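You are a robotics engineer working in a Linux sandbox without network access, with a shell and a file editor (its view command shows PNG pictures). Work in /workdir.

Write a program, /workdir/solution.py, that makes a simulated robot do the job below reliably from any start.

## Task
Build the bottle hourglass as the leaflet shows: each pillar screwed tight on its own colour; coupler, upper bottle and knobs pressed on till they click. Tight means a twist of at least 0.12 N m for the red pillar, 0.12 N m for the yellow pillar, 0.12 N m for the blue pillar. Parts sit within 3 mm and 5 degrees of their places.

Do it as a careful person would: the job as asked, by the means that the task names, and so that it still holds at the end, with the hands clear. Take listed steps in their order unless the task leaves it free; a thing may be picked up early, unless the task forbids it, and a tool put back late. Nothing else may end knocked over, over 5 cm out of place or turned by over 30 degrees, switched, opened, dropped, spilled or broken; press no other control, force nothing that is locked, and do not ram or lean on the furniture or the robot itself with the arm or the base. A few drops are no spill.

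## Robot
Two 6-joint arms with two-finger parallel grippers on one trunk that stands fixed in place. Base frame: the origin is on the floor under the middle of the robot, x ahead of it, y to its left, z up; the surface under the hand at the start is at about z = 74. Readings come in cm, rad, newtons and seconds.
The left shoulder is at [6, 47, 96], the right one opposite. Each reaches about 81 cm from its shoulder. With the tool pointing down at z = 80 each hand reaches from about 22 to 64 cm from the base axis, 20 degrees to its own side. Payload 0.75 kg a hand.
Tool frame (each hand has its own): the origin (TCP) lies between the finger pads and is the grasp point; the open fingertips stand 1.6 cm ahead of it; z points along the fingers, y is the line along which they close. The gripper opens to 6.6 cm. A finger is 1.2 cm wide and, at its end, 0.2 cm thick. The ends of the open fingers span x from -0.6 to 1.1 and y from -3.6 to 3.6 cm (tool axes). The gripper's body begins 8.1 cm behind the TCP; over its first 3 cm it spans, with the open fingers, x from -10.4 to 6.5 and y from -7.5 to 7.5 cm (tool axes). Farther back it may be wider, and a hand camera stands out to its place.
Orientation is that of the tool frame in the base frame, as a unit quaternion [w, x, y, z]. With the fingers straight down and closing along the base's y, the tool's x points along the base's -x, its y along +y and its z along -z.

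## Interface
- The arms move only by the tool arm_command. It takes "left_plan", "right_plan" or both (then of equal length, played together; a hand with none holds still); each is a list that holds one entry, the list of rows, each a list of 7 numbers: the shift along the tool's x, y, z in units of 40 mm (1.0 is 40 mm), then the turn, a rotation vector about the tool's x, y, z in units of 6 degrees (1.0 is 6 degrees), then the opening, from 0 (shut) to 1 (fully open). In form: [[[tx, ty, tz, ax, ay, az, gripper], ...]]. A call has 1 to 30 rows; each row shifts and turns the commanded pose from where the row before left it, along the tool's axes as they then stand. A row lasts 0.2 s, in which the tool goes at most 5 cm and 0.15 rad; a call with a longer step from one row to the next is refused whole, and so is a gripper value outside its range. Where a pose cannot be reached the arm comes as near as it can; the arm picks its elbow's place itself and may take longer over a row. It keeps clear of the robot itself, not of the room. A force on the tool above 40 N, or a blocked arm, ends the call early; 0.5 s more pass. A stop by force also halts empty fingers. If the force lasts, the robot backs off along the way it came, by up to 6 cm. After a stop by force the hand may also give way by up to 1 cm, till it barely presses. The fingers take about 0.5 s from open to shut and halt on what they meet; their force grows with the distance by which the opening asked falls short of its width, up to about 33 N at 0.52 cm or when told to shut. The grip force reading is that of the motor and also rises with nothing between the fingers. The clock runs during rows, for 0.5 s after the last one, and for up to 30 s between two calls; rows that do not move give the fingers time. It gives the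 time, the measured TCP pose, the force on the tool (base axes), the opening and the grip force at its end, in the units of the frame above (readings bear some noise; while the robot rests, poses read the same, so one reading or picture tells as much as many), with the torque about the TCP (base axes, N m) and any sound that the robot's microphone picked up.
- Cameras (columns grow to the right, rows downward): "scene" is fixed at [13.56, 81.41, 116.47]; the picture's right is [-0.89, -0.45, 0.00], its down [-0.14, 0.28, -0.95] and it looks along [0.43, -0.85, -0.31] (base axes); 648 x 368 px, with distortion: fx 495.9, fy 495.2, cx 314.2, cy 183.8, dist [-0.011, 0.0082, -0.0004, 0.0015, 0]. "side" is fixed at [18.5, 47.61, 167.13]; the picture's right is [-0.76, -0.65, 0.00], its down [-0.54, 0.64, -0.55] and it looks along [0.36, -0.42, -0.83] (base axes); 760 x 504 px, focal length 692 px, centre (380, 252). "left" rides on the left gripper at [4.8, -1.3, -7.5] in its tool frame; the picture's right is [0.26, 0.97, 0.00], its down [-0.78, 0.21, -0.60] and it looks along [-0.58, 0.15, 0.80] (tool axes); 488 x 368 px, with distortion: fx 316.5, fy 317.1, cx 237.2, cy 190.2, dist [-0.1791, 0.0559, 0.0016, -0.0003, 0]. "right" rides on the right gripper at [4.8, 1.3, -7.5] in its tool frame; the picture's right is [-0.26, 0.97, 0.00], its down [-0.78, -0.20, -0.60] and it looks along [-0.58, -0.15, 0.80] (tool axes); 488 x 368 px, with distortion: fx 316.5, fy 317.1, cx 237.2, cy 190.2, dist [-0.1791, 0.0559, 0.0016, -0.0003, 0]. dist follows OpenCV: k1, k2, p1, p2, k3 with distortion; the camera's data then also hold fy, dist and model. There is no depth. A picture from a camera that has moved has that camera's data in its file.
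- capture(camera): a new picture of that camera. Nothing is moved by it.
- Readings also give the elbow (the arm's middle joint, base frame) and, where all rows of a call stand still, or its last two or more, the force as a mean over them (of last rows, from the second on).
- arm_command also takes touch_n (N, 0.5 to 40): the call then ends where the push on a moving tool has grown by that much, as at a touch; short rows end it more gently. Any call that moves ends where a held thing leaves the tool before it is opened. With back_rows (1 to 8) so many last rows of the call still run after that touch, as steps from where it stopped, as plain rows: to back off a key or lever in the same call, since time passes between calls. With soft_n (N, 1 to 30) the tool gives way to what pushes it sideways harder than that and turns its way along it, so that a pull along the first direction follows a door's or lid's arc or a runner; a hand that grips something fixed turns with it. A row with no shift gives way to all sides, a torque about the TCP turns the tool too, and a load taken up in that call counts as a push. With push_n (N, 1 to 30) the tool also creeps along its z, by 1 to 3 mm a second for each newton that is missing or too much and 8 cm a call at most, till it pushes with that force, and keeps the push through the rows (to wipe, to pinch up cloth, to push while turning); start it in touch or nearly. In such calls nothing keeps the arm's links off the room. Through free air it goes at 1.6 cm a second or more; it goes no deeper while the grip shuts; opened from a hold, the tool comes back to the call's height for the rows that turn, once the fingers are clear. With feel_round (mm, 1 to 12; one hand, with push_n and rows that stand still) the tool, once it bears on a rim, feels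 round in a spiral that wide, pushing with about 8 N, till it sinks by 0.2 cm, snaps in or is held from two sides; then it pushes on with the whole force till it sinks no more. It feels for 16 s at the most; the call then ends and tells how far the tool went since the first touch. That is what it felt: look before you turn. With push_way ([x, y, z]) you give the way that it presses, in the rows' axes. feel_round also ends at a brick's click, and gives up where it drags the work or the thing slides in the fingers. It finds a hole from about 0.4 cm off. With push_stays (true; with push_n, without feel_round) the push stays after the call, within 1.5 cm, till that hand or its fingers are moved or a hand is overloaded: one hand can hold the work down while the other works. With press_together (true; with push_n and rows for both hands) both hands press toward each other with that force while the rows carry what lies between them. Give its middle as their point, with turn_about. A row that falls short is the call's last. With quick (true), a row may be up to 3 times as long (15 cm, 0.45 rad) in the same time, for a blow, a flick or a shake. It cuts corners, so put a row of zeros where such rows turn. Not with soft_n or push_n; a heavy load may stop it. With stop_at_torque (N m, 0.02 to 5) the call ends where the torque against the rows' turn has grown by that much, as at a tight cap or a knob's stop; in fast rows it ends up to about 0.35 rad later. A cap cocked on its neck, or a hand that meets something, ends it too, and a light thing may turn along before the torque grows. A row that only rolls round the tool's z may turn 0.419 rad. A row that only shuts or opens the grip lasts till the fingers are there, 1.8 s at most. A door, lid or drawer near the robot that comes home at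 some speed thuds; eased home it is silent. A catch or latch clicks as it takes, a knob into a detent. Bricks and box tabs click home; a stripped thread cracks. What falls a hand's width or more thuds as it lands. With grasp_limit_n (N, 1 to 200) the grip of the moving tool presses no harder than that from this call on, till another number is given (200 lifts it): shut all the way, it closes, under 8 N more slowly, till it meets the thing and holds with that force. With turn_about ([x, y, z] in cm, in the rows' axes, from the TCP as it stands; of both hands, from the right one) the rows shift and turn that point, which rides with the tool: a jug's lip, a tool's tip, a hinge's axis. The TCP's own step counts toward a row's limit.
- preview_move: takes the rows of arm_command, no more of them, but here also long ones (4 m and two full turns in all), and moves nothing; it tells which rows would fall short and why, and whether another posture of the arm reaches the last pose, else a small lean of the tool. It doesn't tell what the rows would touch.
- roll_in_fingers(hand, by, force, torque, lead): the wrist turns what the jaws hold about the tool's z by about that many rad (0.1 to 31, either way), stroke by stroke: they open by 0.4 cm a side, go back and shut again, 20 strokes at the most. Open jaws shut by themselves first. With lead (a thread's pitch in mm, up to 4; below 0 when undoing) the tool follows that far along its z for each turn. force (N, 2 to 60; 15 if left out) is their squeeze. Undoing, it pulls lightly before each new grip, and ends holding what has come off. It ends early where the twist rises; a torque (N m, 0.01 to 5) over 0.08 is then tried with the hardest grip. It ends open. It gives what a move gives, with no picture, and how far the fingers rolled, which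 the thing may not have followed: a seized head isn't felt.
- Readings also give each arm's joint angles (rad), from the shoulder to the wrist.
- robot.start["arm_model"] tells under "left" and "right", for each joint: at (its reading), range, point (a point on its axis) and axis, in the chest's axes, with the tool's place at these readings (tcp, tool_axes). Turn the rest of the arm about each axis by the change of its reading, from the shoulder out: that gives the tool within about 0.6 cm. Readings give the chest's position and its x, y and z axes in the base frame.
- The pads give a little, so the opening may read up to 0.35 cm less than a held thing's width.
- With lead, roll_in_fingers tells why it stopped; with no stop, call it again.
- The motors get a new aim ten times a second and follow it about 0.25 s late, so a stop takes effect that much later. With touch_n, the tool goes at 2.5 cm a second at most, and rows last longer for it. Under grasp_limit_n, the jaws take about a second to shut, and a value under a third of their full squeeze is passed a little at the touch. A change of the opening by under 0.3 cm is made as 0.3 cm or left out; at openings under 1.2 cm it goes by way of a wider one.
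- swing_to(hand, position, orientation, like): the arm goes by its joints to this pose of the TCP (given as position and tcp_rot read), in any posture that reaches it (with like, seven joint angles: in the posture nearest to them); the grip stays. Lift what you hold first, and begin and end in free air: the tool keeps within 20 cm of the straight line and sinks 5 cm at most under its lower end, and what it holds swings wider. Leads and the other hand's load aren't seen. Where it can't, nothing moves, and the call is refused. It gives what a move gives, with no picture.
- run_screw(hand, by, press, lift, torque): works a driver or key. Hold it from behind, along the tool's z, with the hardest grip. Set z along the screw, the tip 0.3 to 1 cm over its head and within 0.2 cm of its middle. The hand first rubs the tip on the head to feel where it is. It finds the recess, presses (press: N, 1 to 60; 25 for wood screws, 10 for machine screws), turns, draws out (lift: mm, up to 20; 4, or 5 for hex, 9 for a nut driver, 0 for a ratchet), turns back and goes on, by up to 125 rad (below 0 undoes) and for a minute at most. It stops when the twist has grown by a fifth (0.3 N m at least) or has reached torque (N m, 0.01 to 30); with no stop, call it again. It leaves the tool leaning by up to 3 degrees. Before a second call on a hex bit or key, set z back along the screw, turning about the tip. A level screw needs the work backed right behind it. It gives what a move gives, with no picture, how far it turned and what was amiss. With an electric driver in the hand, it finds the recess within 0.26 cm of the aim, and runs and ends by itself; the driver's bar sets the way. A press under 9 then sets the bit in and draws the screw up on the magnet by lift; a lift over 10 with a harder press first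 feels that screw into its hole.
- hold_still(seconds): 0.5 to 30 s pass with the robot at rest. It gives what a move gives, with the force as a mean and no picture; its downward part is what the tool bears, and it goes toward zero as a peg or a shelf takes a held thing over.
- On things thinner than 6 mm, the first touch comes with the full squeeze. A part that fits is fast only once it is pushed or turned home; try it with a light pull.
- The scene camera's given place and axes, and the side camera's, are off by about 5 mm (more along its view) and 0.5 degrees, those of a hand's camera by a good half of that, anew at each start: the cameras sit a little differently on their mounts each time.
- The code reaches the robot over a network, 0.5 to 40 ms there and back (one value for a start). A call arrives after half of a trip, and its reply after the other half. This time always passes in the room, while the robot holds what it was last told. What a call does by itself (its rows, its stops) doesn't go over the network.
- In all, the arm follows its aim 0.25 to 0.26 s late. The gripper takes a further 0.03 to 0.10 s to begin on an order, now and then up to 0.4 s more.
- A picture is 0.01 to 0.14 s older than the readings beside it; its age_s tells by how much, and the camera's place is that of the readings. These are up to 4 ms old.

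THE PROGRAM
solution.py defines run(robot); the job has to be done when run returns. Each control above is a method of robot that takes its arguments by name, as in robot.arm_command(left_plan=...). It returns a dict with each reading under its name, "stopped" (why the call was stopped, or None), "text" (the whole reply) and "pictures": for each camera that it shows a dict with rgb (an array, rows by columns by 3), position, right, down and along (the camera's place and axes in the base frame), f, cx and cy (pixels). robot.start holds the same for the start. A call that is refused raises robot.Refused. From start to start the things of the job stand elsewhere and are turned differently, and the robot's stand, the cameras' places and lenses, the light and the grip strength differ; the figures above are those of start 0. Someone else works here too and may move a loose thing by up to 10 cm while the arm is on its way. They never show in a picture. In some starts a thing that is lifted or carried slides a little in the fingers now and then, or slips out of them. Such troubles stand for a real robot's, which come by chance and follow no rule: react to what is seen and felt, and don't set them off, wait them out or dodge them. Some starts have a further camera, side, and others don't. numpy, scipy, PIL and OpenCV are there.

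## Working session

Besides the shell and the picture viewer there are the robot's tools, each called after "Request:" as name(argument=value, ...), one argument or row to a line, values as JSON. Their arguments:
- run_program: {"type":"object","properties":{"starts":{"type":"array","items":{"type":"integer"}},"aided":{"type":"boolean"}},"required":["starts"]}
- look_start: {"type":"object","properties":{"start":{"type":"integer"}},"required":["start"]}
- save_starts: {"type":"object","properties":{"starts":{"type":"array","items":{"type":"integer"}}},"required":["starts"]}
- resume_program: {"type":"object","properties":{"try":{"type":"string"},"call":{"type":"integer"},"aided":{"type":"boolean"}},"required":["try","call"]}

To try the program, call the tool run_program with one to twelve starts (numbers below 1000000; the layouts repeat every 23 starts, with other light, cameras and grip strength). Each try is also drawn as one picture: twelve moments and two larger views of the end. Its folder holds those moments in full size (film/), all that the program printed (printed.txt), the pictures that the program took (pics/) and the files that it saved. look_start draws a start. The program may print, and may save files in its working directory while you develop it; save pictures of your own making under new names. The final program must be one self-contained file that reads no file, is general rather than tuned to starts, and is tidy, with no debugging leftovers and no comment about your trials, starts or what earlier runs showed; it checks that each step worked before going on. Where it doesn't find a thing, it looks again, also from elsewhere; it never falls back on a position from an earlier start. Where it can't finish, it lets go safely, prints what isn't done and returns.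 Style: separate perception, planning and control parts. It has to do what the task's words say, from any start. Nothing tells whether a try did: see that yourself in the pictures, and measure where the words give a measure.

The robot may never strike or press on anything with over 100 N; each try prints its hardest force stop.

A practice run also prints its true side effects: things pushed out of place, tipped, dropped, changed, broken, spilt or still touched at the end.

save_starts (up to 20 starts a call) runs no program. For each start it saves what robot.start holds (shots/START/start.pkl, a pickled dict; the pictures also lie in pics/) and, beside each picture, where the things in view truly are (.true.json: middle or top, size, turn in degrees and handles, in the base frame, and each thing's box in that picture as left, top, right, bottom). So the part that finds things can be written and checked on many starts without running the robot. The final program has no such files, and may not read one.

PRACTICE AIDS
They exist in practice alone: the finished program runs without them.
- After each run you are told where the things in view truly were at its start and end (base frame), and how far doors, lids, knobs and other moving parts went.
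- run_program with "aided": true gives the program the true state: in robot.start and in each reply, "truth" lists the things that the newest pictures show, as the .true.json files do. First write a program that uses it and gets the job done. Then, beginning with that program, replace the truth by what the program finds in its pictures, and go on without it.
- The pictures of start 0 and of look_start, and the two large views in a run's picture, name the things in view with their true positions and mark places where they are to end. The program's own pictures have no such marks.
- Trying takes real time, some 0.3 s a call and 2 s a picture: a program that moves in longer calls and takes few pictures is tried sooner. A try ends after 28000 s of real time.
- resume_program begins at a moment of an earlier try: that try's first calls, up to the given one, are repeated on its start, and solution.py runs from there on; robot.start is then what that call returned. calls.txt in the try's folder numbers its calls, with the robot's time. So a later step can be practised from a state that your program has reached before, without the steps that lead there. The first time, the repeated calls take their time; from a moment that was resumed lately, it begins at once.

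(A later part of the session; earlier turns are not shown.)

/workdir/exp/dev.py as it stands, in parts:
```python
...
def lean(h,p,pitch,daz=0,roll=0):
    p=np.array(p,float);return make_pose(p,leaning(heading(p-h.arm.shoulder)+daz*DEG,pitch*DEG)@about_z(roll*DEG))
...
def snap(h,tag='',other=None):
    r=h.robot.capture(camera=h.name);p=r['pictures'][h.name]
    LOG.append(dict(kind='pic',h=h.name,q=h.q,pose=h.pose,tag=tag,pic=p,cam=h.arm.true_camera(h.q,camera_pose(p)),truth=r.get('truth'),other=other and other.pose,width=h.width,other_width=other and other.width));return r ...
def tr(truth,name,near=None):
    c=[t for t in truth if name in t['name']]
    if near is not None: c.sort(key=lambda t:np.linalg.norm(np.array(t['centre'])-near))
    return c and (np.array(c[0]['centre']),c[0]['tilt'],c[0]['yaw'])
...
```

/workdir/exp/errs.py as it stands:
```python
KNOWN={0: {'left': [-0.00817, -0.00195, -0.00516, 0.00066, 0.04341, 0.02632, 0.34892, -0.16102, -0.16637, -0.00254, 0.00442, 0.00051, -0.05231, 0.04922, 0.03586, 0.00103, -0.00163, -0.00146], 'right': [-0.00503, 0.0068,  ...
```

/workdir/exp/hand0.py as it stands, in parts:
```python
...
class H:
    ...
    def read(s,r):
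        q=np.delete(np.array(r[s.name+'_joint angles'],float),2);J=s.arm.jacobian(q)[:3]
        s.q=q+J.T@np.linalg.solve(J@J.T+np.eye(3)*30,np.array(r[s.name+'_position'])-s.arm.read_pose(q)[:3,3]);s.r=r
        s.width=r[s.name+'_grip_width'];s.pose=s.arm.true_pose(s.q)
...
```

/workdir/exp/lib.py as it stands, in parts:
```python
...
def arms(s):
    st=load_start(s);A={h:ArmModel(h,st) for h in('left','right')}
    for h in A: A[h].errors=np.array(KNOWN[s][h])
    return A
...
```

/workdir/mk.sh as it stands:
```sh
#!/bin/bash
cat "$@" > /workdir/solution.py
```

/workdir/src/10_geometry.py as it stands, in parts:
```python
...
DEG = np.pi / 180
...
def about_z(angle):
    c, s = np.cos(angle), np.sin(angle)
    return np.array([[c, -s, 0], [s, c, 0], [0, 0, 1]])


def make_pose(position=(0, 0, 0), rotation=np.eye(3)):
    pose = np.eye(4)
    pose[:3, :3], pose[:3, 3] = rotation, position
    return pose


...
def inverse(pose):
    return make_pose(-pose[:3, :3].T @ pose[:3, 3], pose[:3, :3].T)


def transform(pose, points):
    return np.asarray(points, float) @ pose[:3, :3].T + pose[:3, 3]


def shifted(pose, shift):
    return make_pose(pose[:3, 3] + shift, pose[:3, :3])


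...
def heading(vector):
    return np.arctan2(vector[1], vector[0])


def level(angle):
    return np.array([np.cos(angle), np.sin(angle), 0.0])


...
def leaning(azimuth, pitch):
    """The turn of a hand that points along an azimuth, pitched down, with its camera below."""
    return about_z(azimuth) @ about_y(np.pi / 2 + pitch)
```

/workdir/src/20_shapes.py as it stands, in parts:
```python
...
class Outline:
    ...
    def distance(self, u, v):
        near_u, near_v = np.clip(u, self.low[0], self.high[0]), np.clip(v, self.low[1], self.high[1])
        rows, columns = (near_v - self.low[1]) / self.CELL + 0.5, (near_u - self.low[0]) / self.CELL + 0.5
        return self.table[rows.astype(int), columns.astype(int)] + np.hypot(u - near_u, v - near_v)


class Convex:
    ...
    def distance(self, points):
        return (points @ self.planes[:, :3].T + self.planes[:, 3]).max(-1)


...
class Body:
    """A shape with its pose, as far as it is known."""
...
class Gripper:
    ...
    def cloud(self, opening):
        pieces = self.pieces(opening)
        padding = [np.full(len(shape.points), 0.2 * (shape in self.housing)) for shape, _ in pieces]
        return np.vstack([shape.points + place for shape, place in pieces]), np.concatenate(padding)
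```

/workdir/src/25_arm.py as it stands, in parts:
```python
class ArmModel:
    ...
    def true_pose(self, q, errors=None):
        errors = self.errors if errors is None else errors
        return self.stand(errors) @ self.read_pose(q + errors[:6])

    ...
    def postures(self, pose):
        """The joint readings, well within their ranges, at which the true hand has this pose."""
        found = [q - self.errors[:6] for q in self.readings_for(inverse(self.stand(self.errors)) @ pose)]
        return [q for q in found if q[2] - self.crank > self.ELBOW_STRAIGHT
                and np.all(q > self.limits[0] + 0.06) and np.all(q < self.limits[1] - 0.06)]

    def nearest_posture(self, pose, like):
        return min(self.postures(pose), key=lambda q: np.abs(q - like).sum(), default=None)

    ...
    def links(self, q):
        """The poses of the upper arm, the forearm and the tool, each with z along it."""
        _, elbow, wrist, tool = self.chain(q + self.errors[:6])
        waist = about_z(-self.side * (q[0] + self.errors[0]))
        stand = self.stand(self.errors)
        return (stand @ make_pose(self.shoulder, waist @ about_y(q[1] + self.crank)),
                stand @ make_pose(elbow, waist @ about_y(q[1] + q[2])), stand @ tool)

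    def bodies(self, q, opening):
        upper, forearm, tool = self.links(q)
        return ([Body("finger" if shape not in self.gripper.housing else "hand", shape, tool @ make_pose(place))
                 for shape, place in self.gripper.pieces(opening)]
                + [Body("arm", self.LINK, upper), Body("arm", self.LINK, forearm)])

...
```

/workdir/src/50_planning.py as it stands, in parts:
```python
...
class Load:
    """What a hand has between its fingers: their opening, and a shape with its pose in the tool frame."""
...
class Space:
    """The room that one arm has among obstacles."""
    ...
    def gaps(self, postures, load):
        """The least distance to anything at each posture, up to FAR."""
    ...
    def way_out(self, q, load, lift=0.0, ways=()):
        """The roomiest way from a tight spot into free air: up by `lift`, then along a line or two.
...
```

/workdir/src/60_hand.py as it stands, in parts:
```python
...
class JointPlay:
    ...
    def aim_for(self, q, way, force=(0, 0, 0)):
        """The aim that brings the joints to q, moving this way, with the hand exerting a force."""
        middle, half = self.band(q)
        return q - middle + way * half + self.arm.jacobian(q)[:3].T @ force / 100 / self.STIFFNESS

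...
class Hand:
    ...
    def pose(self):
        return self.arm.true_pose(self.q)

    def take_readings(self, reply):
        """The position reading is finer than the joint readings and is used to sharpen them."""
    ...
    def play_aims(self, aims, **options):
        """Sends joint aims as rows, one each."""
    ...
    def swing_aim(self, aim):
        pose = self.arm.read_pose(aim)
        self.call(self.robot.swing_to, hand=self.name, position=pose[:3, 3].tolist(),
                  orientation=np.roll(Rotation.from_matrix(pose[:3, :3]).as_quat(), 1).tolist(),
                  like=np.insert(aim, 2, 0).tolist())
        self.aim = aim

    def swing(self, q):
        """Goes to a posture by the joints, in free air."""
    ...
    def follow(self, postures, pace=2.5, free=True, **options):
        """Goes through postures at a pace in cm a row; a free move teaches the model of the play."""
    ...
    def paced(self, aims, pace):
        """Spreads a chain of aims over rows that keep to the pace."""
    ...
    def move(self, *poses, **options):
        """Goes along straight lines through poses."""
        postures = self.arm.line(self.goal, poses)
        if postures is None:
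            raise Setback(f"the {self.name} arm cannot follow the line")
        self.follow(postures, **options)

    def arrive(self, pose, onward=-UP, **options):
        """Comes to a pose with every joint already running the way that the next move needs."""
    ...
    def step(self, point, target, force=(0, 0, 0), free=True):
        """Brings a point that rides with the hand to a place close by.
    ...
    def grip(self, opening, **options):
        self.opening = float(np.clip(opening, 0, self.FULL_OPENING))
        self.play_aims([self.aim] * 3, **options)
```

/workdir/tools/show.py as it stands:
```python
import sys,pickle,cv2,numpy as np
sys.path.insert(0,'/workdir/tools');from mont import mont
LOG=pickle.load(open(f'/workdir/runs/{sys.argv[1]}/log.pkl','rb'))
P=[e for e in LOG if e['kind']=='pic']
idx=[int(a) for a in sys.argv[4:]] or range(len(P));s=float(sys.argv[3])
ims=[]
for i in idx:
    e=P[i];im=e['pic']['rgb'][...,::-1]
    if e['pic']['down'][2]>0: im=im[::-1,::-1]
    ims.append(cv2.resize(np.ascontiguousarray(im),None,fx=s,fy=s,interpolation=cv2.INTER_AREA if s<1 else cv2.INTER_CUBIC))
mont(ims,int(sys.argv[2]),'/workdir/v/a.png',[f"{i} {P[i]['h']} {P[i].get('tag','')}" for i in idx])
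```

```bash
cd /workdir; cat > exp/e12.py <<'E'
START=0
def job(robot,L,R):
    L.opening=3;L.swing_aim(L.aim)
    t=snap(R);f=tr(t,'foot');print(f,tr(t,'yellow'))
    F=make_pose(f[0]-[0,0,1.1],about_z((f[2]+90)*DEG));c=tr(t,'yellow')[0];P=Body('y',PILLARS['yellow'],make_pose(c-[0,0,11.35]))
    sp=Space(L.arm,ROOM+[Body('foot',FOOT,F),P]+R.arm.bodies(R.q,6.6))
    g,way=sp.way_out(L.q,Load(3));print(g,len(way));L.follow(way[1:])
    T=lean(L,P.pose[:3,3]+[0,0,17.0],90);q=min(L.arm.postures(shifted(T,[0,0,9])),key=L.arm.strain)
    route=sp.route(L.q,q,Load(3));print(len(route))
    for q in route: L.swing(q)
    L.grip(4.5);L.arrive(shifted(T,[0,0,1]));L.step([0,0,0],T[:3,3]);L.step([0,0,0],T[:3,3]);snap(L)
    print(tr(snap(R),'yellow'),L.pose[:3,3],L.reply['t'])
    for k in range(4):
        r=robot.roll_in_fingers(hand='left',by=6.28,force=15,torque=0.2,lead=1.5);L.take_readings(r);t=snap(R)
        print(r['text'].split('chest axes')[1][54:],r['t'],L.pose[:3,3],L.q[5],L.width,tr(t,'yellow'),tr(t,'foot'))
        if r['stopped'] or 'stopped' in r['text']: break
E
./mk.sh src/[0-8]* exp/errs.py exp/dev.py exp/e12.py
```

```text
(no output)
```

Request:
resume_program(
  try="013_start0",
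  call=126,
  aided=true,
)

```text
start 0: the program ran to its end; ended at 419 s after 21 calls; force stops 0; side effects: none; picture: runs/016_start0/film.png
truly, at the start (base frame, cm): hourglass foot middle [48.5, -2.0, 75.1], turned -175.0 degrees; brass collar middle [55.7, 34.2, 75.0], turned -33.0 degrees; brass collar middle [52.1, 29.6, 75.0], turned 156.0 degrees; brass collar middle [59.3, 28.3, 75.0], turned 40.0 degrees; three-armed yoke middle [51.6, 18.5, 76.0], turned 90.0 degrees; cork cup middle [56.2, -39.0, 75.7], turned 158.0 degrees; cork cup middle [44.2, -34.7, 75.7], turned -88.0 degrees; sand-filled mini bottle middle [58.0, -21.0, 79.1], turned -74.0 degrees; red pillar middle [65.0, 24.0, 86.0], turned -90.0 degrees; ball knob middle [60.5, 20.6, 75.7], turned -84.0 degrees; yellow pillar middle [65.0, 16.0, 86.0], turned -90.0 degrees; ball knob middle [39.0, 24.1, 75.1], turned 58.0 degrees; blue pillar middle [65.0, 32.0, 86.0], turned -90.0 degrees; ball knob middle [64.8, 38.4, 75.1], turned -118.0 degrees; neck coupler middle [64.7, -35.6, 76.1], turned -172.0 degrees; empty mini bottle middle [60.6, -29.7, 79.1], turned -83.0 degrees
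truly, at the end (base frame, cm): hourglass foot middle [32.3, 0.2, 75.1], turned -179.0 degrees; brass collar middle [55.7, 34.2, 75.0], turned -33.0 degrees; brass collar middle [52.1, 29.6, 75.0], turned 156.0 degrees; brass collar middle [59.3, 28.3, 75.0], turned 40.0 degrees; three-armed yoke middle [51.6, 18.5, 76.0], turned 90.0 degrees; cork cup middle [56.2, -39.0, 75.7], turned 158.0 degrees; cork cup middle [44.2, -34.7, 75.7], turned -88.0 degrees; sand-filled mini bottle middle [58.0, -21.0, 79.1], turned -74.0 degrees; red pillar middle [65.0, 24.0, 86.0], turned -90.0 degrees; ball knob middle [60.5, 20.6, 75.7], turned -84.0 degrees; yellow pillar middle [37.1, 3.1, 87.1], turned 5.0 degrees; ball knob middle [39.0, 24.1, 75.1], turned 58.0 degrees; blue pillar middle [65.0, 32.0, 86.0], turned -90.0 degrees; ball knob middle [64.8, 38.4, 75.1], turned -118.0 degrees; empty mini bottle middle [60.6, -29.7, 79.1], turned -83.0 degrees; frame parts tray middle [55.5, 24.0, 76.1], turned -90.0 degrees
(array([31.8,  0.3, 75.1]), 0, -174.0) (array([36.3,  3.6, 87.1]), 0, -120.0)
0.75 4
3
(array([36.3,  3.6, 87.1]), 0, -120.0) [36.5   3.75 92.7 ] 122.5
fingers rolled: 3.264
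strokes: 5 202.2 [36.35  3.42 93.03] -2.635 6.59 (array([36.7,  3.4, 87.1]), 0, 20.0) (array([32.1,  0.3, 75.1]), 0, -177.0)
fingers rolled: 0.244
strokes: 3 274.3 [36.36  3.45 92.34] -2.883 6.55 (array([36.9,  3.3, 87.1]), 0, 6.0) (array([32.2,  0.3, 75.1]), 0, -177.0)
fingers rolled: 0.052
strokes: 3 345.5 [36.45  3.42 92.83] -3.058 6.59 (array([37. ,  3.1, 87.1]), 0, 5.0) (array([32.3,  0.2, 75.1]), 0, -178.0)
fingers rolled: 0.052
strokes: 3 419.1 [36.95  3.39 90.7 ] -3.058 6.59 (array([37.1,  3.1, 87.1]), 0, 5.0) (array([32.3,  0.2, 75.1]), 0, -179.0)
```

```bash
cd /workdir; tail -22 runs/016_start0/calls.txt | cut -c1-260; python - <<'E'
import pickle,numpy as np
np.set_printoptions(precision=2,suppress=True,linewidth=200)
for e in pickle.load(open('runs/016_start0/log.pkl','rb')):
    if e['kind']!='pic': print(e['kind'],e['h'],e['q'],e['pose'][:3,3],e['r']['t'])
E
python tools/show.py 016_start0 4 0.8
```

```text
126 108.3 s arm_command
127 109.1 s swing_to
128 109.1 s capture
129 110.0 s arm_command
130 111.2 s swing_to
131 114.2 s swing_to
132 116.0 s swing_to
133 117.3 s arm_command
134 118.8 s arm_command
135 120.7 s arm_command
136 121.6 s arm_command
137 122.5 s arm_command
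138 122.5 s capture
139 122.5 s capture
140 202.2 s roll_in_fingers
141 202.2 s capture
142 274.3 s roll_in_fingers
143 274.3 s capture
144 345.5 s roll_in_fingers
145 345.5 s capture
146 419.1 s roll_in_fingers
147 419.1 s capture
call left [ 0.98  0.49  2.14  0.01 -0.66 -0.04] [36.21  3.63 85.38] 109.1
call left [ 0.98  0.39  2.27  0.01 -0.7  -0.04] [34.33  6.25 86.64] 110.0
call left [ 0.99  0.07  2.51  0.01 -0.63 -0.04] [30.1  11.85 91.66] 111.2
call left [ 0.97 -0.01  1.72 -0.01  1.38 -0.02] [ 26.79  17.64 101.94] 114.2
call left [ 0.98  0.67  0.71 -0.01  1.73 -0.03] [ 36.22   3.58 101.83] 116.0
call left [ 0.98  0.67  0.71 -0.01  1.73 -0.03] [ 36.22   3.54 101.83] 117.3
call left [ 0.98  0.63  1.    0.01  1.47 -0.03] [35.73  3.24 94.84] 118.8
call left [ 0.98  0.64  1.03 -0.01  1.43 -0.02] [36.27  3.61 93.38] 120.7
call left [ 0.97  0.65  1.05 -0.01  1.41 -0.02] [36.5   3.69 92.84] 121.6
call left [ 0.97  0.65  1.05 -0.01  1.41 -0.01] [36.5   3.75 92.7 ] 122.5
```

View /workdir/v/a.png

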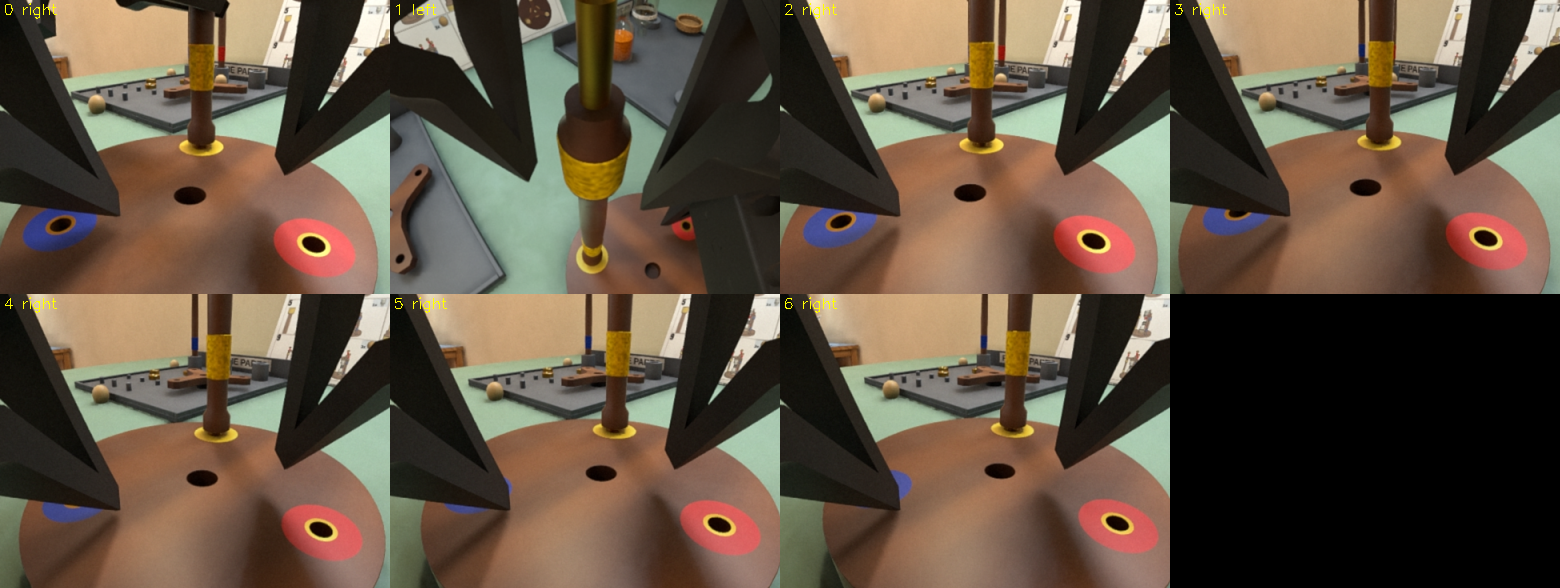

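```bash
cd /workdir; cat > exp/e13.py <<'E'
START=0
def roll(h,q6,**o):
    n=int(abs(q6-h.aim[5])/0.4)+1
    h.play_aims([np.r_[h.aim[:5],a] for a in np.linspace(h.aim[5],q6,n+1)[1:]],**o)
def job(robot,L,R):
    L.opening=3.4;L.swing_aim(L.aim);print(L.arm.limits[:,5],L.pose[:3,3],[k for k in L.reply])
    for k in range(5):
        roll(L,2.8);L.grip(0,grasp_limit_n=20);t=snap(R);print('grip',L.width,L.reply['left_gripper_force'],L.pose[:3,3],tr(t,'yellow'),tr(t,'foot'))
        for a in (1.4,0,-1.4,-2.8):
            roll(L,a);t=snap(R);y,f=tr(t,'yellow'),tr(t,'foot')
            print(' %.1f lag %.1f tq %.2f'%(a,1000*(L.q[5]-L.aim[5]),L.reply['left_wrist_torque'][2]),L.pose[:3,3],y[0],y[2],f[0][:2],f[2],L.reply.get('sound',''),L.reply['t'])
            if abs(f[2]%360-186)>25: return
        L.grip(3.4)
E
./mk.sh src/[0-8]* exp/errs.py exp/dev.py exp/e13.py
```

```text
(no output)
```

Request:
resume_program(
  try="016_start0",
  call=139,
  aided=true,
)

```text
start 0: the program ran to its end; ended at 164 s after 44 calls; force stops 0; side effects: hourglass yellow is still touched; picture: runs/017_start0/film.png
truly, at the start (base frame, cm): hourglass foot middle [48.5, -2.0, 75.1], turned -175.0 degrees; brass collar middle [55.7, 34.2, 75.0], turned -33.0 degrees; brass collar middle [52.1, 29.6, 75.0], turned 156.0 degrees; brass collar middle [59.3, 28.3, 75.0], turned 40.0 degrees; three-armed yoke middle [51.6, 18.5, 76.0], turned 90.0 degrees; cork cup middle [56.2, -39.0, 75.7], turned 158.0 degrees; cork cup middle [44.2, -34.7, 75.7], turned -88.0 degrees; sand-filled mini bottle middle [58.0, -21.0, 79.1], turned -74.0 degrees; red pillar middle [65.0, 24.0, 86.0], turned -90.0 degrees; ball knob middle [60.5, 20.6, 75.7], turned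 -84.0 degrees; yellow pillar middle [65.0, 16.0, 86.0], turned -90.0 degrees; ball knob middle [39.0, 24.1, 75.1], turned 58.0 degrees; blue pillar middle [65.0, 32.0, 86.0], turned -90.0 degrees; ball knob middle [64.8, 38.4, 75.1], turned -118.0 degrees; neck coupler middle [64.7, -35.6, 76.1], turned -172.0 degrees; empty mini bottle middle [60.6, -29.7, 79.1], turned -83.0 degrees
truly, at the end (base frame, cm): hourglass foot middle [31.0, 4.9, 75.1], turned 136.0 degrees; brass collar middle [55.7, 34.2, 75.0], turned -33.0 degrees; brass collar middle [52.1, 29.6, 75.0], turned 156.0 degrees; brass collar middle [59.3, 28.3, 75.0], turned 40.0 degrees; three-armed yoke middle [51.6, 18.5, 76.0], turned 90.0 degrees; cork cup middle [56.2, -39.0, 75.7], turned 158.0 degrees; cork cup middle [44.2, -34.7, 75.7], turned -88.0 degrees; sand-filled mini bottle middle [58.0, -21.0, 79.1], turned -74.0 degrees; red pillar middle [65.0, 24.0, 86.0], turned -90.0 degrees; ball knob middle [60.5, 20.6, 75.7], turned -84.0 degrees; yellow pillar middle [36.5, 3.7, 86.8], turned -157.0 degrees; ball knob middle [39.0, 24.1, 75.1], turned 58.0 degrees; blue pillar middle [65.0, 32.0, 86.0], turned -90.0 degrees; ball knob middle [64.8, 38.4, 75.1], turned -118.0 degrees; empty mini bottle middle [60.6, -29.7, 79.1], turned -83.0 degrees; frame parts tray middle [55.5, 24.0, 76.1], turned -90.0 degrees
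[-3.05  3.05] [36.4   3.82 92.71] ['stopped', 'text', 't', 'left_position', 'left_tcp_rot', 'left_wrist_force', 'left_wrist_torque', 'left_grip_width', 'left_gripper_force', 'left_joint angles', 'left_elbow', 'right_position', 'right_tcp_rot', 'right_wrist_force', 'right_wrist_torque', 'right_grip_width', 'right_gripper_force', 'right_joint angles', 'right_elbow', 'chest position', 'chest axes', 'truth', 'pictures']
grip 2.02 19.1 [36.43  3.69 92.72] (array([36.4,  3.6, 87.1]), 1, -120.0) (array([31.8,  0.3, 75.1]), 0, -174.0)
 1.4 lag 10.0 tq 0.06 [36.4   3.78 92.73] [36.4  3.8 87.2] 161.0 [31.8  0.6] -175.0  128.4
 0.0 lag 10.0 tq 0.06 [36.47  3.7  92.72] [36.5  3.7 87.1] 81.0 [31.9  0.6] -176.0  129.7
 -1.4 lag 9.0 tq 0.07 [36.48  3.73 92.69] [36.5  3.7 87.1] 0.0 [31.9  0.6] -176.0  131.0
 -2.8 lag 13.0 tq 0.07 [36.46  3.77 92.65] [36.5  3.8 87.1] -80.0 [31.9  0.6] -176.0  132.3
grip 2.05 19.4 [36.51  3.72 92.83] (array([36.5,  3.8, 87. ]), 0, -80.0) (array([31.9,  0.6, 75.1]), 0, -176.0)
 1.4 lag 15.0 tq 0.06 [36.5  3.7 92.8] [36.6  3.7 87. ] -159.0 [31.9  0.6] -176.0  139.8
 0.0 lag 14.0 tq 0.07 [36.51  3.75 92.81] [36.6  3.6 87. ] 120.0 [32.   0.6] -177.0  141.1
 -1.4 lag 7.0 tq 0.10 [36.58  3.76 92.77] [36.6  3.7 87. ] 40.0 [32.   0.6] -177.0  142.5
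 -2.8 lag 14.0 tq 0.08 [36.49  3.75 92.77] [36.5  3.8 87. ] -40.0 [31.9  0.7] -176.0  143.8
grip 2.09 19.0 [36.47  3.88 92.77] (array([36.5,  4. , 86.9]), 0, -40.0) (array([31.9,  0.8, 75.1]), 0, -175.0)
 1.4 lag 14.0 tq 0.05 [36.59  3.79 92.76] [36.8  3.8 86.9] -119.0 [32.1  0.8] -177.0  151.2
 0.0 lag 14.0 tq 0.12 [36.59  3.87 92.83] [36.8  3.7 87. ] 161.0 [32.1  0.7] -178.0  152.6
 -1.4 lag 12.0 tq 0.09 [36.65  3.98 92.83] [36.6  3.9 87. ] 81.0 [32.   0.9] -177.0  153.9
 -2.8 lag 16.0 tq 0.10 [36.66  3.85 92.85] [36.6  3.9 87. ] 1.0 [32.1  0.8] -177.0  155.2
grip 2.02 19.5 [36.82  3.88 92.89] (array([36.8,  3.8, 86.8]), 0, 1.0) (array([32.1,  0.8, 75.1]), 0, -177.0)
 1.4 lag 15.0 tq 0.02 [36.78  3.9  92.89] [36.8  3.9 86.8] -78.0 [32.1  0.8] -177.0  162.9
 0.0 lag 17.0 tq 0.09 [36.46  3.73 92.9 ] [36.5  3.7 86.8] -157.0 [31.   4.9] 136.0  164.2
```

```bash
cd /workdir
tail -12 runs/017_start0/calls.txt
cat > exp/e14.py <<'E'
START=0
def roll(h,q6,step=0.4,**o):
    n=int(abs(q6-h.aim[5])/step)+1
    h.play_aims([np.r_[h.aim[:5],a] for a in np.linspace(h.aim[5],q6,n+1)[1:]],**o)
def job(robot,L,R):
    L.opening=3.4;L.swing_aim(L.aim);R.swing_aim(R.aim);t=snap(R);f=tr(t,'foot')
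    F=make_pose(f[0]-[0,0,1.1],about_z((f[2]+90)*DEG));c=tr(t,'yellow')[0];P=Body('y',PILLARS['yellow'],make_pose(c-[0,0,11.35]))
    sp=Space(R.arm,ROOM+[Body('foot',FOOT,F),P]+L.arm.bodies(L.q,3.4))
    spot=transform(F,level(-60*DEG)*5+[0,0,2.2]);T=lean(R,spot,40)@make_pose([-0.85,0,-1.47])
    R.grip(0);q=min(R.arm.postures(shifted(T,[0,0,2.5])),key=R.arm.strain)
    for q in sp.route(R.q,q,Load(0)): R.swing(q)
    R.arrive(shifted(T,[0,0,0.5]));print(R.pose[:3,3]-T[:3,3],R.force)
    R.play_aims(R.paced([R.aim,R.play.aim_for(R.arm.nearest_posture(T,R.q),R.way,[0,0,-10])],0.5));print(R.pose[:3,3]-T[:3,3],R.force)
    def rep(tag):
        t=robot.capture(camera='side')['truth'];y,f=tr(t,'yellow'),tr(t,'foot')
        print(tag,'q6 %.3f lag %.1f tq %.2f'%(L.q[5],1000*(L.q[5]-L.aim[5]),L.reply['left_wrist_torque'][2]),L.reply['left_gripper_force'],y and y[2],f and (f[0][:2],f[2]),[l for l in L.reply['text'].split('\n') if 'sound' in l or 'heard' in l])
    L.grip(0,grasp_limit_n=6);rep('F6')
    for k in range(3): roll(L,L.aim[5]-0.79);rep('')
    for F in (10,14,20,27,200):
        L.grip(0,grasp_limit_n=F)
        for k in range(3): roll(L,L.aim[5]-0.1,0.05);rep(F)
E
./mk.sh src/[0-8]* exp/errs.py exp/dev.py exp/e14.py
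```

```text
172 153.9 s arm_command
173 153.9 s capture
174 155.2 s arm_command
175 155.2 s capture
176 156.5 s arm_command
177 159.9 s arm_command
178 161.6 s arm_command
179 161.6 s capture
180 162.9 s arm_command
181 162.9 s capture
182 164.2 s arm_command
183 164.2 s capture
```

Request:
resume_program(
  try="017_start0",
  call=177,
  aided=true,
)

```text
start 0: the program crashed; ended at 160 s after 1 calls; force stops 0; side effects: none; picture: runs/018_start0/film.png
truly, at the start (base frame, cm): hourglass foot middle [48.5, -2.0, 75.1], turned -175.0 degrees; brass collar middle [55.7, 34.2, 75.0], turned -33.0 degrees; brass collar middle [52.1, 29.6, 75.0], turned 156.0 degrees; brass collar middle [59.3, 28.3, 75.0], turned 40.0 degrees; three-armed yoke middle [51.6, 18.5, 76.0], turned 90.0 degrees; cork cup middle [56.2, -39.0, 75.7], turned 158.0 degrees; cork cup middle [44.2, -34.7, 75.7], turned -88.0 degrees; sand-filled mini bottle middle [58.0, -21.0, 79.1], turned -74.0 degrees; red pillar middle [65.0, 24.0, 86.0], turned -90.0 degrees; ball knob middle [60.5, 20.6, 75.7], turned -84.0 degrees; yellow pillar middle [65.0, 16.0, 86.0], turned -90.0 degrees; ball knob middle [39.0, 24.1, 75.1], turned 58.0 degrees; blue pillar middle [65.0, 32.0, 86.0], turned -90.0 degrees; ball knob middle [64.8, 38.4, 75.1], turned -118.0 degrees; neck coupler middle [64.7, -35.6, 76.1], turned -172.0 degrees; empty mini bottle middle [60.6, -29.7, 79.1], turned -83.0 degrees
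truly, at the end (base frame, cm): hourglass foot middle [32.1, 0.8, 75.1], turned -177.0 degrees; brass collar middle [55.7, 34.2, 75.0], turned -33.0 degrees; brass collar middle [52.1, 29.6, 75.0], turned 156.0 degrees; brass collar middle [59.3, 28.3, 75.0], turned 40.0 degrees; three-armed yoke middle [51.6, 18.5, 76.0], turned 90.0 degrees; cork cup middle [56.2, -39.0, 75.7], turned 158.0 degrees; cork cup middle [44.2, -34.7, 75.7], turned -88.0 degrees; sand-filled mini bottle middle [58.0, -21.0, 79.1], turned -74.0 degrees; red pillar middle [65.0, 24.0, 86.0], turned -90.0 degrees; ball knob middle [60.5, 20.6, 75.7], turned -84.0 degrees; yellow pillar middle [36.8, 3.9, 86.8], turned 1.0 degrees; ball knob middle [39.0, 24.1, 75.1], turned 58.0 degrees; blue pillar middle [65.0, 32.0, 86.0], turned -90.0 degrees; ball knob middle [64.8, 38.4, 75.1], turned -118.0 degrees; empty mini bottle middle [60.6, -29.7, 79.1], turned -83.0 degrees; frame parts tray middle [55.5, 24.0, 76.1], turned -90.0 degrees
Traceback (most recent call last):
  File "solution.py", line 707, in call
    self.take_readings(control(**arguments))
                       ~~~~~~~^^^^^^^^^^^^^
Refused: it found no way there; nothing moved

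The above exception was the direct cause of the following exception:

Traceback (most recent call last):
  File "solution.py", line 845, in run
    try: job(robot,*hs)
         ~~~^^^^^^^^^^^
  File "solution.py", line 852, in job
    L.opening=3.4;L.swing_aim(L.aim);R.swing_aim(R.aim);t=snap(R);f=tr(t,'foot')
                  ~~~~~~~~~~~^^^^^^^
  File "solution.py", line 727, in swing_aim
    self.call(self.robot.swing_to, hand=self.name, position=pose[:3, 3].tolist(),
    ~~~~~~~~~^^^^^^^^^^^^^^^^^^^^^^^^^^^^^^^^^^^^^^^^^^^^^^^^^^^^^^^^^^^^^^^^^^^^
  File "solution.py", line 824, in _logged
    try: _call(self,control,**a)
         ~~~~~^^^^^^^^^^^^^^^^^^
  File "solution.py", line 709, in call
    raise Setback(f"the {self.name} arm refused a move: {refusal}") from refusal
<run_path>.Setback: the left arm refused a move: it found no way there; nothing moved
```

```bash
cd /workdir; python - <<'E'
s=open('exp/e14.py').read()
s=s.replace("L.swing_aim(L.aim);R.swing_aim(R.aim);","L.aim=min([e for e in pickle.load(open('/workdir/runs/017_start0/log.pkl','rb')) if 'qc' in e],key=lambda e:abs(e['r']['t']-robot.start['t']))['qc'];R.swing_aim(R.aim);")
open('exp/e14.py','w').write(s)
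E
./mk.sh src/[0-8]* exp/errs.py exp/dev.py exp/e14.py
```

```text
(no output)
```

Request:
resume_program(
  try="017_start0",
  call=177,
  aided=true,
)

```text
start 0: the program crashed; ended at 160 s after 1 calls; force stops 0; side effects: none; picture: runs/019_start0/film.png
truly, at the start (base frame, cm): hourglass foot middle [48.5, -2.0, 75.1], turned -175.0 degrees; brass collar middle [55.7, 34.2, 75.0], turned -33.0 degrees; brass collar middle [52.1, 29.6, 75.0], turned 156.0 degrees; brass collar middle [59.3, 28.3, 75.0], turned 40.0 degrees; three-armed yoke middle [51.6, 18.5, 76.0], turned 90.0 degrees; cork cup middle [56.2, -39.0, 75.7], turned 158.0 degrees; cork cup middle [44.2, -34.7, 75.7], turned -88.0 degrees; sand-filled mini bottle middle [58.0, -21.0, 79.1], turned -74.0 degrees; red pillar middle [65.0, 24.0, 86.0], turned -90.0 degrees; ball knob middle [60.5, 20.6, 75.7], turned -84.0 degrees; yellow pillar middle [65.0, 16.0, 86.0], turned -90.0 degrees; ball knob middle [39.0, 24.1, 75.1], turned 58.0 degrees; blue pillar middle [65.0, 32.0, 86.0], turned -90.0 degrees; ball knob middle [64.8, 38.4, 75.1], turned -118.0 degrees; neck coupler middle [64.7, -35.6, 76.1], turned -172.0 degrees; empty mini bottle middle [60.6, -29.7, 79.1], turned -83.0 degrees
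truly, at the end (base frame, cm): hourglass foot middle [32.1, 0.8, 75.1], turned -177.0 degrees; brass collar middle [55.7, 34.2, 75.0], turned -33.0 degrees; brass collar middle [52.1, 29.6, 75.0], turned 156.0 degrees; brass collar middle [59.3, 28.3, 75.0], turned 40.0 degrees; three-armed yoke middle [51.6, 18.5, 76.0], turned 90.0 degrees; cork cup middle [56.2, -39.0, 75.7], turned 158.0 degrees; cork cup middle [44.2, -34.7, 75.7], turned -88.0 degrees; sand-filled mini bottle middle [58.0, -21.0, 79.1], turned -74.0 degrees; red pillar middle [65.0, 24.0, 86.0], turned -90.0 degrees; ball knob middle [60.5, 20.6, 75.7], turned -84.0 degrees; yellow pillar middle [36.8, 3.9, 86.8], turned 1.0 degrees; ball knob middle [39.0, 24.1, 75.1], turned 58.0 degrees; blue pillar middle [65.0, 32.0, 86.0], turned -90.0 degrees; ball knob middle [64.8, 38.4, 75.1], turned -118.0 degrees; empty mini bottle middle [60.6, -29.7, 79.1], turned -83.0 degrees; frame parts tray middle [55.5, 24.0, 76.1], turned -90.0 degrees
Traceback (most recent call last):
  File "solution.py", line 707, in call
    self.take_readings(control(**arguments))
                       ~~~~~~~^^^^^^^^^^^^^
Refused: it found no way there; nothing moved

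The above exception was the direct cause of the following exception:

Traceback (most recent call last):
  File "solution.py", line 845, in run
    try: job(robot,*hs)
         ~~~^^^^^^^^^^^
  File "solution.py", line 852, in job
    L.opening=3.4;L.aim=min([e for e in pickle.load(open('/workdir/runs/017_start0/log.pkl','rb')) if 'qc' in e],key=lambda e:abs(e['r']['t']-robot.start['t']))['qc'];R.swing_aim(R.aim);t=snap(R);f=tr(t,'foot')
                                                                                                                                                                       ~~~~~~~~~~~^^^^^^^
  File "solution.py", line 727, in swing_aim
    self.call(self.robot.swing_to, hand=self.name, position=pose[:3, 3].tolist(),
    ~~~~~~~~~^^^^^^^^^^^^^^^^^^^^^^^^^^^^^^^^^^^^^^^^^^^^^^^^^^^^^^^^^^^^^^^^^^^^
  File "solution.py", line 824, in _logged
    try: _call(self,control,**a)
         ~~~~~^^^^^^^^^^^^^^^^^^
  File "solution.py", line 709, in call
    raise Setback(f"the {self.name} arm refused a move: {refusal}") from refusal
<run_path>.Setback: the right arm refused a move: it found no way there; nothing moved
```

```bash
cd /workdir; cat > exp/a16.py <<'E'
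exec(open('/workdir/exp/lib.py').read())
A=arms(0);Space.FAR=12
for run in('016','017'):
  for e in pickle.load(open(f'runs/{run}_start0/log.pkl','rb')):
    if 'qc' in e:
        q={h:np.delete(e['r'][h+'_joint angles'],2) for h in A}
        B=A['left'].bodies(q['left'],4);o=[]
        a=A['right'];c,pad=a.gripper.cloud(6.6);w=transform(a.true_pose(q['right']),c)
        print(e['r']['t'],'%.2f'%q['left'][5],'%.1f'%min(b.shape.distance(transform(inverse(b.pose),w)).min() for b in B),end=' | ')
print(q['right'],a.true_pose(q['right'])[:3,3],a.links(q['right'])[1][:3,3])
E
python exp/a16.py
```

```text
109.1 -0.04 1.9 | 110.0 -0.04 2.4 | 111.2 -0.04 3.7 | 114.2 -0.02 11.8 | 116.0 -0.03 4.3 | 117.3 -0.03 4.2 | 118.8 -0.03 0.6 | 120.7 -0.02 0.6 | 121.6 -0.02 0.6 | 122.5 -0.01 0.5 | 123.3 -0.01 0.6 | 125.4 2.79 0.5 | 127.1 2.80 0.3 | 128.4 1.41 2.0 | 129.7 0.01 0.5 | 131.0 -1.39 2.4 | 132.3 -2.79 0.6 | 133.7 -2.80 0.5 | 137.0 2.79 0.4 | 138.5 2.80 0.4 | 139.8 1.42 2.1 | 141.1 0.01 0.6 | 142.5 -1.39 2.6 | 143.8 -2.79 0.6 | 145.1 -2.79 0.7 | 148.4 2.79 0.5 | 149.9 2.80 0.5 | 151.2 1.41 2.3 | 152.6 0.01 0.7 | 153.9 -1.39 2.8 | 155.2 -2.78 0.8 | 156.5 -2.80 0.7 | 159.9 2.79 0.6 | 161.6 2.80 0.8 | 162.9 1.42 2.5 | 164.2 0.02 0.6 | [ 1.16  0.6   1.76 -0.68  0.4   0.71] [30.7  -1.36 79.12] [ 14.45 -27.67 117.43]
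```

View /workdir/runs/019_start0/film.png

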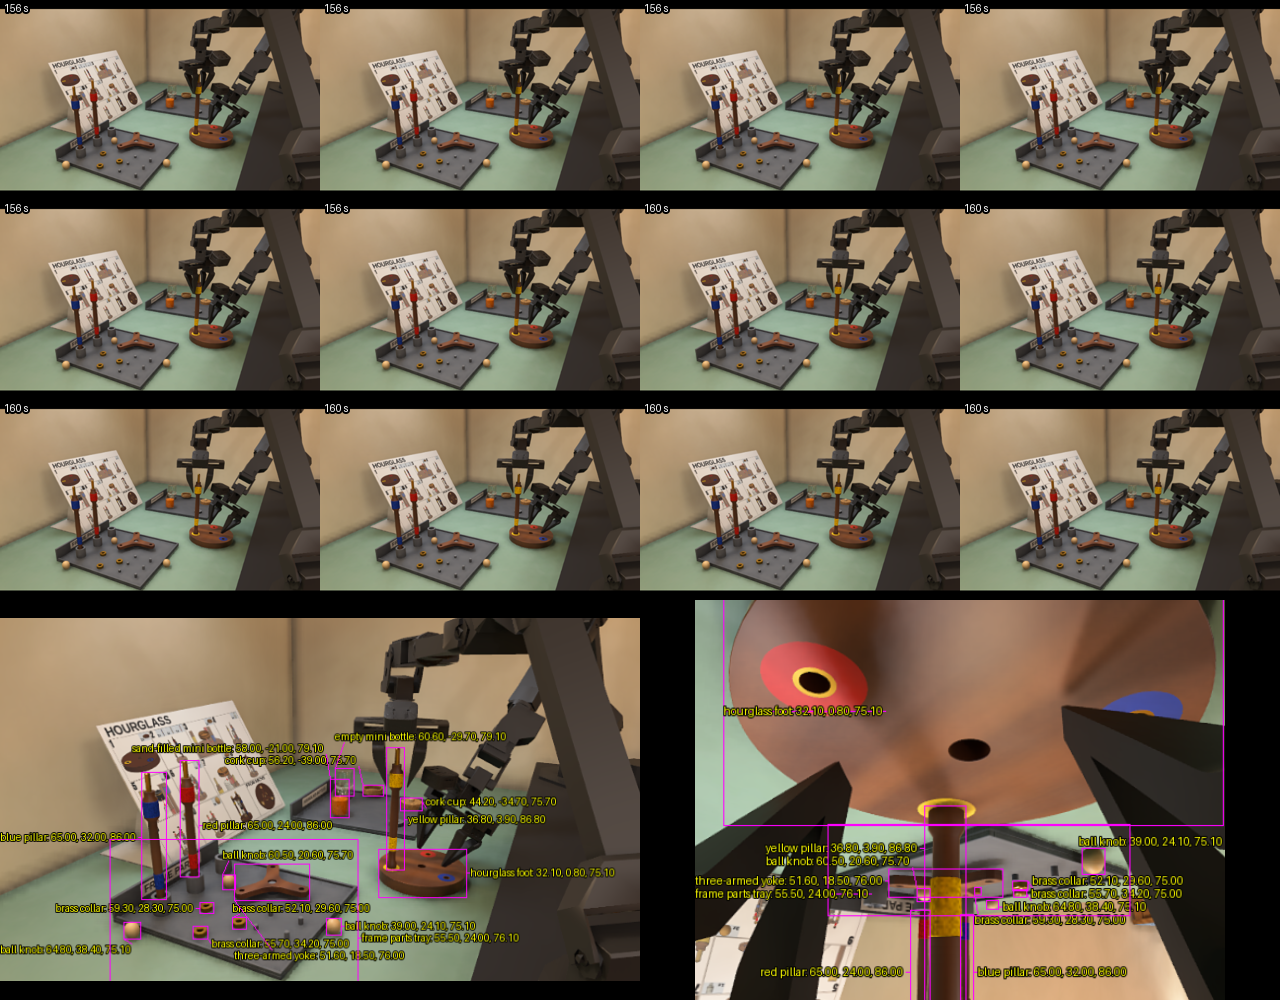

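```bash
cd /workdir; python - <<'E'
s=open('exp/e14.py').read()
s=s.replace("R.swing_aim(R.aim);","R.move(shifted(R.pose,[-1,-7,3]));R.swing_aim(R.aim);")
s=s.replace("lean(R,spot,40)","lean(R,spot,35)")
open('exp/e14.py','w').write(s)
E
./mk.sh src/[0-8]* exp/errs.py exp/dev.py exp/e14.py
```

```text
(no output)
```

Request:
resume_program(
  try="017_start0",
  call=177,
  aided=true,
)

```text
start 0: the program crashed; ended at 164 s after 5 calls; force stops 0; side effects: none; picture: runs/020_start0/film.png
truly, at the start (base frame, cm): hourglass foot middle [48.5, -2.0, 75.1], turned -175.0 degrees; brass collar middle [55.7, 34.2, 75.0], turned -33.0 degrees; brass collar middle [52.1, 29.6, 75.0], turned 156.0 degrees; brass collar middle [59.3, 28.3, 75.0], turned 40.0 degrees; three-armed yoke middle [51.6, 18.5, 76.0], turned 90.0 degrees; cork cup middle [56.2, -39.0, 75.7], turned 158.0 degrees; cork cup middle [44.2, -34.7, 75.7], turned -88.0 degrees; sand-filled mini bottle middle [58.0, -21.0, 79.1], turned -74.0 degrees; red pillar middle [65.0, 24.0, 86.0], turned -90.0 degrees; ball knob middle [60.5, 20.6, 75.7], turned -84.0 degrees; yellow pillar middle [65.0, 16.0, 86.0], turned -90.0 degrees; ball knob middle [39.0, 24.1, 75.1], turned 58.0 degrees; blue pillar middle [65.0, 32.0, 86.0], turned -90.0 degrees; ball knob middle [64.8, 38.4, 75.1], turned -118.0 degrees; neck coupler middle [64.7, -35.6, 76.1], turned -172.0 degrees; empty mini bottle middle [60.6, -29.7, 79.1], turned -83.0 degrees
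truly, at the end (base frame, cm): hourglass foot middle [32.1, 0.8, 75.1], turned -177.0 degrees; brass collar middle [55.7, 34.2, 75.0], turned -33.0 degrees; brass collar middle [52.1, 29.6, 75.0], turned 156.0 degrees; brass collar middle [59.3, 28.3, 75.0], turned 40.0 degrees; three-armed yoke middle [51.6, 18.5, 76.0], turned 90.0 degrees; cork cup middle [56.2, -39.0, 75.7], turned 158.0 degrees; cork cup middle [44.2, -34.7, 75.7], turned -88.0 degrees; sand-filled mini bottle middle [58.0, -21.0, 79.1], turned -74.0 degrees; red pillar middle [65.0, 24.0, 86.0], turned -90.0 degrees; ball knob middle [60.5, 20.6, 75.7], turned -84.0 degrees; yellow pillar middle [36.8, 3.9, 86.8], turned 1.0 degrees; ball knob middle [39.0, 24.1, 75.1], turned 58.0 degrees; blue pillar middle [65.0, 32.0, 86.0], turned -90.0 degrees; ball knob middle [64.8, 38.4, 75.1], turned -118.0 degrees; empty mini bottle middle [60.6, -29.7, 79.1], turned -83.0 degrees; hourglass bottles tray middle [53.2, -27.4, 76.1], turned -88.0 degrees
Traceback (most recent call last):
  File "solution.py", line 707, in call
    self.take_readings(control(**arguments))
                       ~~~~~~~^^^^^^^^^^^^^
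Refused: it found no way there; nothing moved

The above exception was the direct cause of the following exception:

Traceback (most recent call last):
  File "solution.py", line 845, in run
    try: job(robot,*hs)
         ~~~^^^^^^^^^^^
  File "solution.py", line 857, in job
    for q in sp.route(R.q,q,Load(0)): R.swing(q)
                                      ~~~~~~~^^^
  File "solution.py", line 737, in swing
    self.swing_aim(self.play.aim_for(q, self.way))
    ~~~~~~~~~~~~~~^^^^^^^^^^^^^^^^^^^^^^^^^^^^^^^^
  File "solution.py", line 727, in swing_aim
    self.call(self.robot.swing_to, hand=self.name, position=pose[:3, 3].tolist(),
    ~~~~~~~~~^^^^^^^^^^^^^^^^^^^^^^^^^^^^^^^^^^^^^^^^^^^^^^^^^^^^^^^^^^^^^^^^^^^^
  File "solution.py", line 824, in _logged
    try: _call(self,control,**a)
         ~~~~~^^^^^^^^^^^^^^^^^^
  File "solution.py", line 709, in call
    raise Setback(f"the {self.name} arm refused a move: {refusal}") from refusal
<run_path>.Setback: the right arm refused a move: it found no way there; nothing moved
```

```bash
cd /workdir; cat > exp/a16.py <<'E'
exec(open('/workdir/exp/lib.py').read())
A=arms(0);Space.FAR=12
G=[e for e in pickle.load(open(f'runs/020_start0/log.pkl','rb')) if 'qc' in e]
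for e in G: print(e['h'],e['q'],e['qc'],e['pose'][:3,3])
q={h:np.delete(G[-1]['r'][h+'_joint angles'],2) for h in A}
F=make_pose([32.1,0.8,74],about_z(-87*DEG));P=Body('y',PILLARS['yellow'],make_pose([36.8,3.9,75.45]));a=A['right']
B=A['left'].bodies(q['left'],3.4)
spot=transform(F,level(-60*DEG)*5+[0,0,2.2]);T=make_pose(spot,leaning(heading(spot-a.shoulder),35*DEG))@make_pose([-0.85,0,-1.47])
qq=min(a.postures(shifted(T,[0,0,2.5])),key=a.strain);print(qq,spot)
sp=Space(a,ROOM+[Body('foot',FOOT,F),P]+B);r=sp.route(q['right'],qq,Load(0));print(r)
for v in [q['right']]+r:
    c,pad=a.gripper.cloud(0);w=transform(a.true_pose(v),c)
    print(a.true_pose(v)[:3,3],'left %.1f'%min(b.shape.distance(transform(inverse(b.pose),w)).min() for b in B),'platform %.1f'%ROOM[0].shape.distance(w).min())
E
python exp/a16.py
```

```text
right [ 1.11  0.38  2.05 -0.79  0.32  0.78] [ 1.1   0.35  2.05 -0.77  0.32  0.75] [29.45 -8.56 81.83]
right [ 1.11  0.37  2.06 -0.77  0.32  0.75] [ 1.1   0.35  2.05 -0.77  0.32  0.75] [29.36 -8.68 81.86]
right [ 1.1   0.37  2.06 -0.76  0.32  0.74] [ 1.1   0.35  2.05 -0.77  0.32  0.75] [29.53 -8.75 81.92]
right [ 1.1   0.37  2.06 -0.76  0.32  0.74] [ 1.1   0.35  2.05 -0.77  0.32  0.75] [29.53 -8.75 81.92]
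[ 1.12  0.54  2.15 -0.05 -0.46  0.01] [27.91 -1.92 76.2 ]
[array([ 1.12,  0.54,  2.15, -0.05, -0.46,  0.01])]
[29.54 -8.81 81.9 ] left 3.5 platform 2.5
[27.59 -2.57 80.24] left 5.3 platform -0.3
```

```bash
cd /workdir; python - <<'E'
s=open('exp/e14.py').read()
s=s.replace("spot=transform(F,level(-60*DEG)*5+[0,0,2.2])","spot=F[:3,3]+level(-80*DEG)*6+[0,0,2.2]").replace("R.grip(0);q=min(R.arm.postures(shifted(T,[0,0,2.5])),key=R.arm.strain)","R.grip(0);q=min(R.arm.postures(shifted(T,[0,0,2.5])),key=R.arm.strain);print(sp.gaps([q],Load(0)))")
open('exp/e14.py','w').write(s)
E
./mk.sh src/[0-8]* exp/errs.py exp/dev.py exp/e14.py
```

```text
(no output)
```

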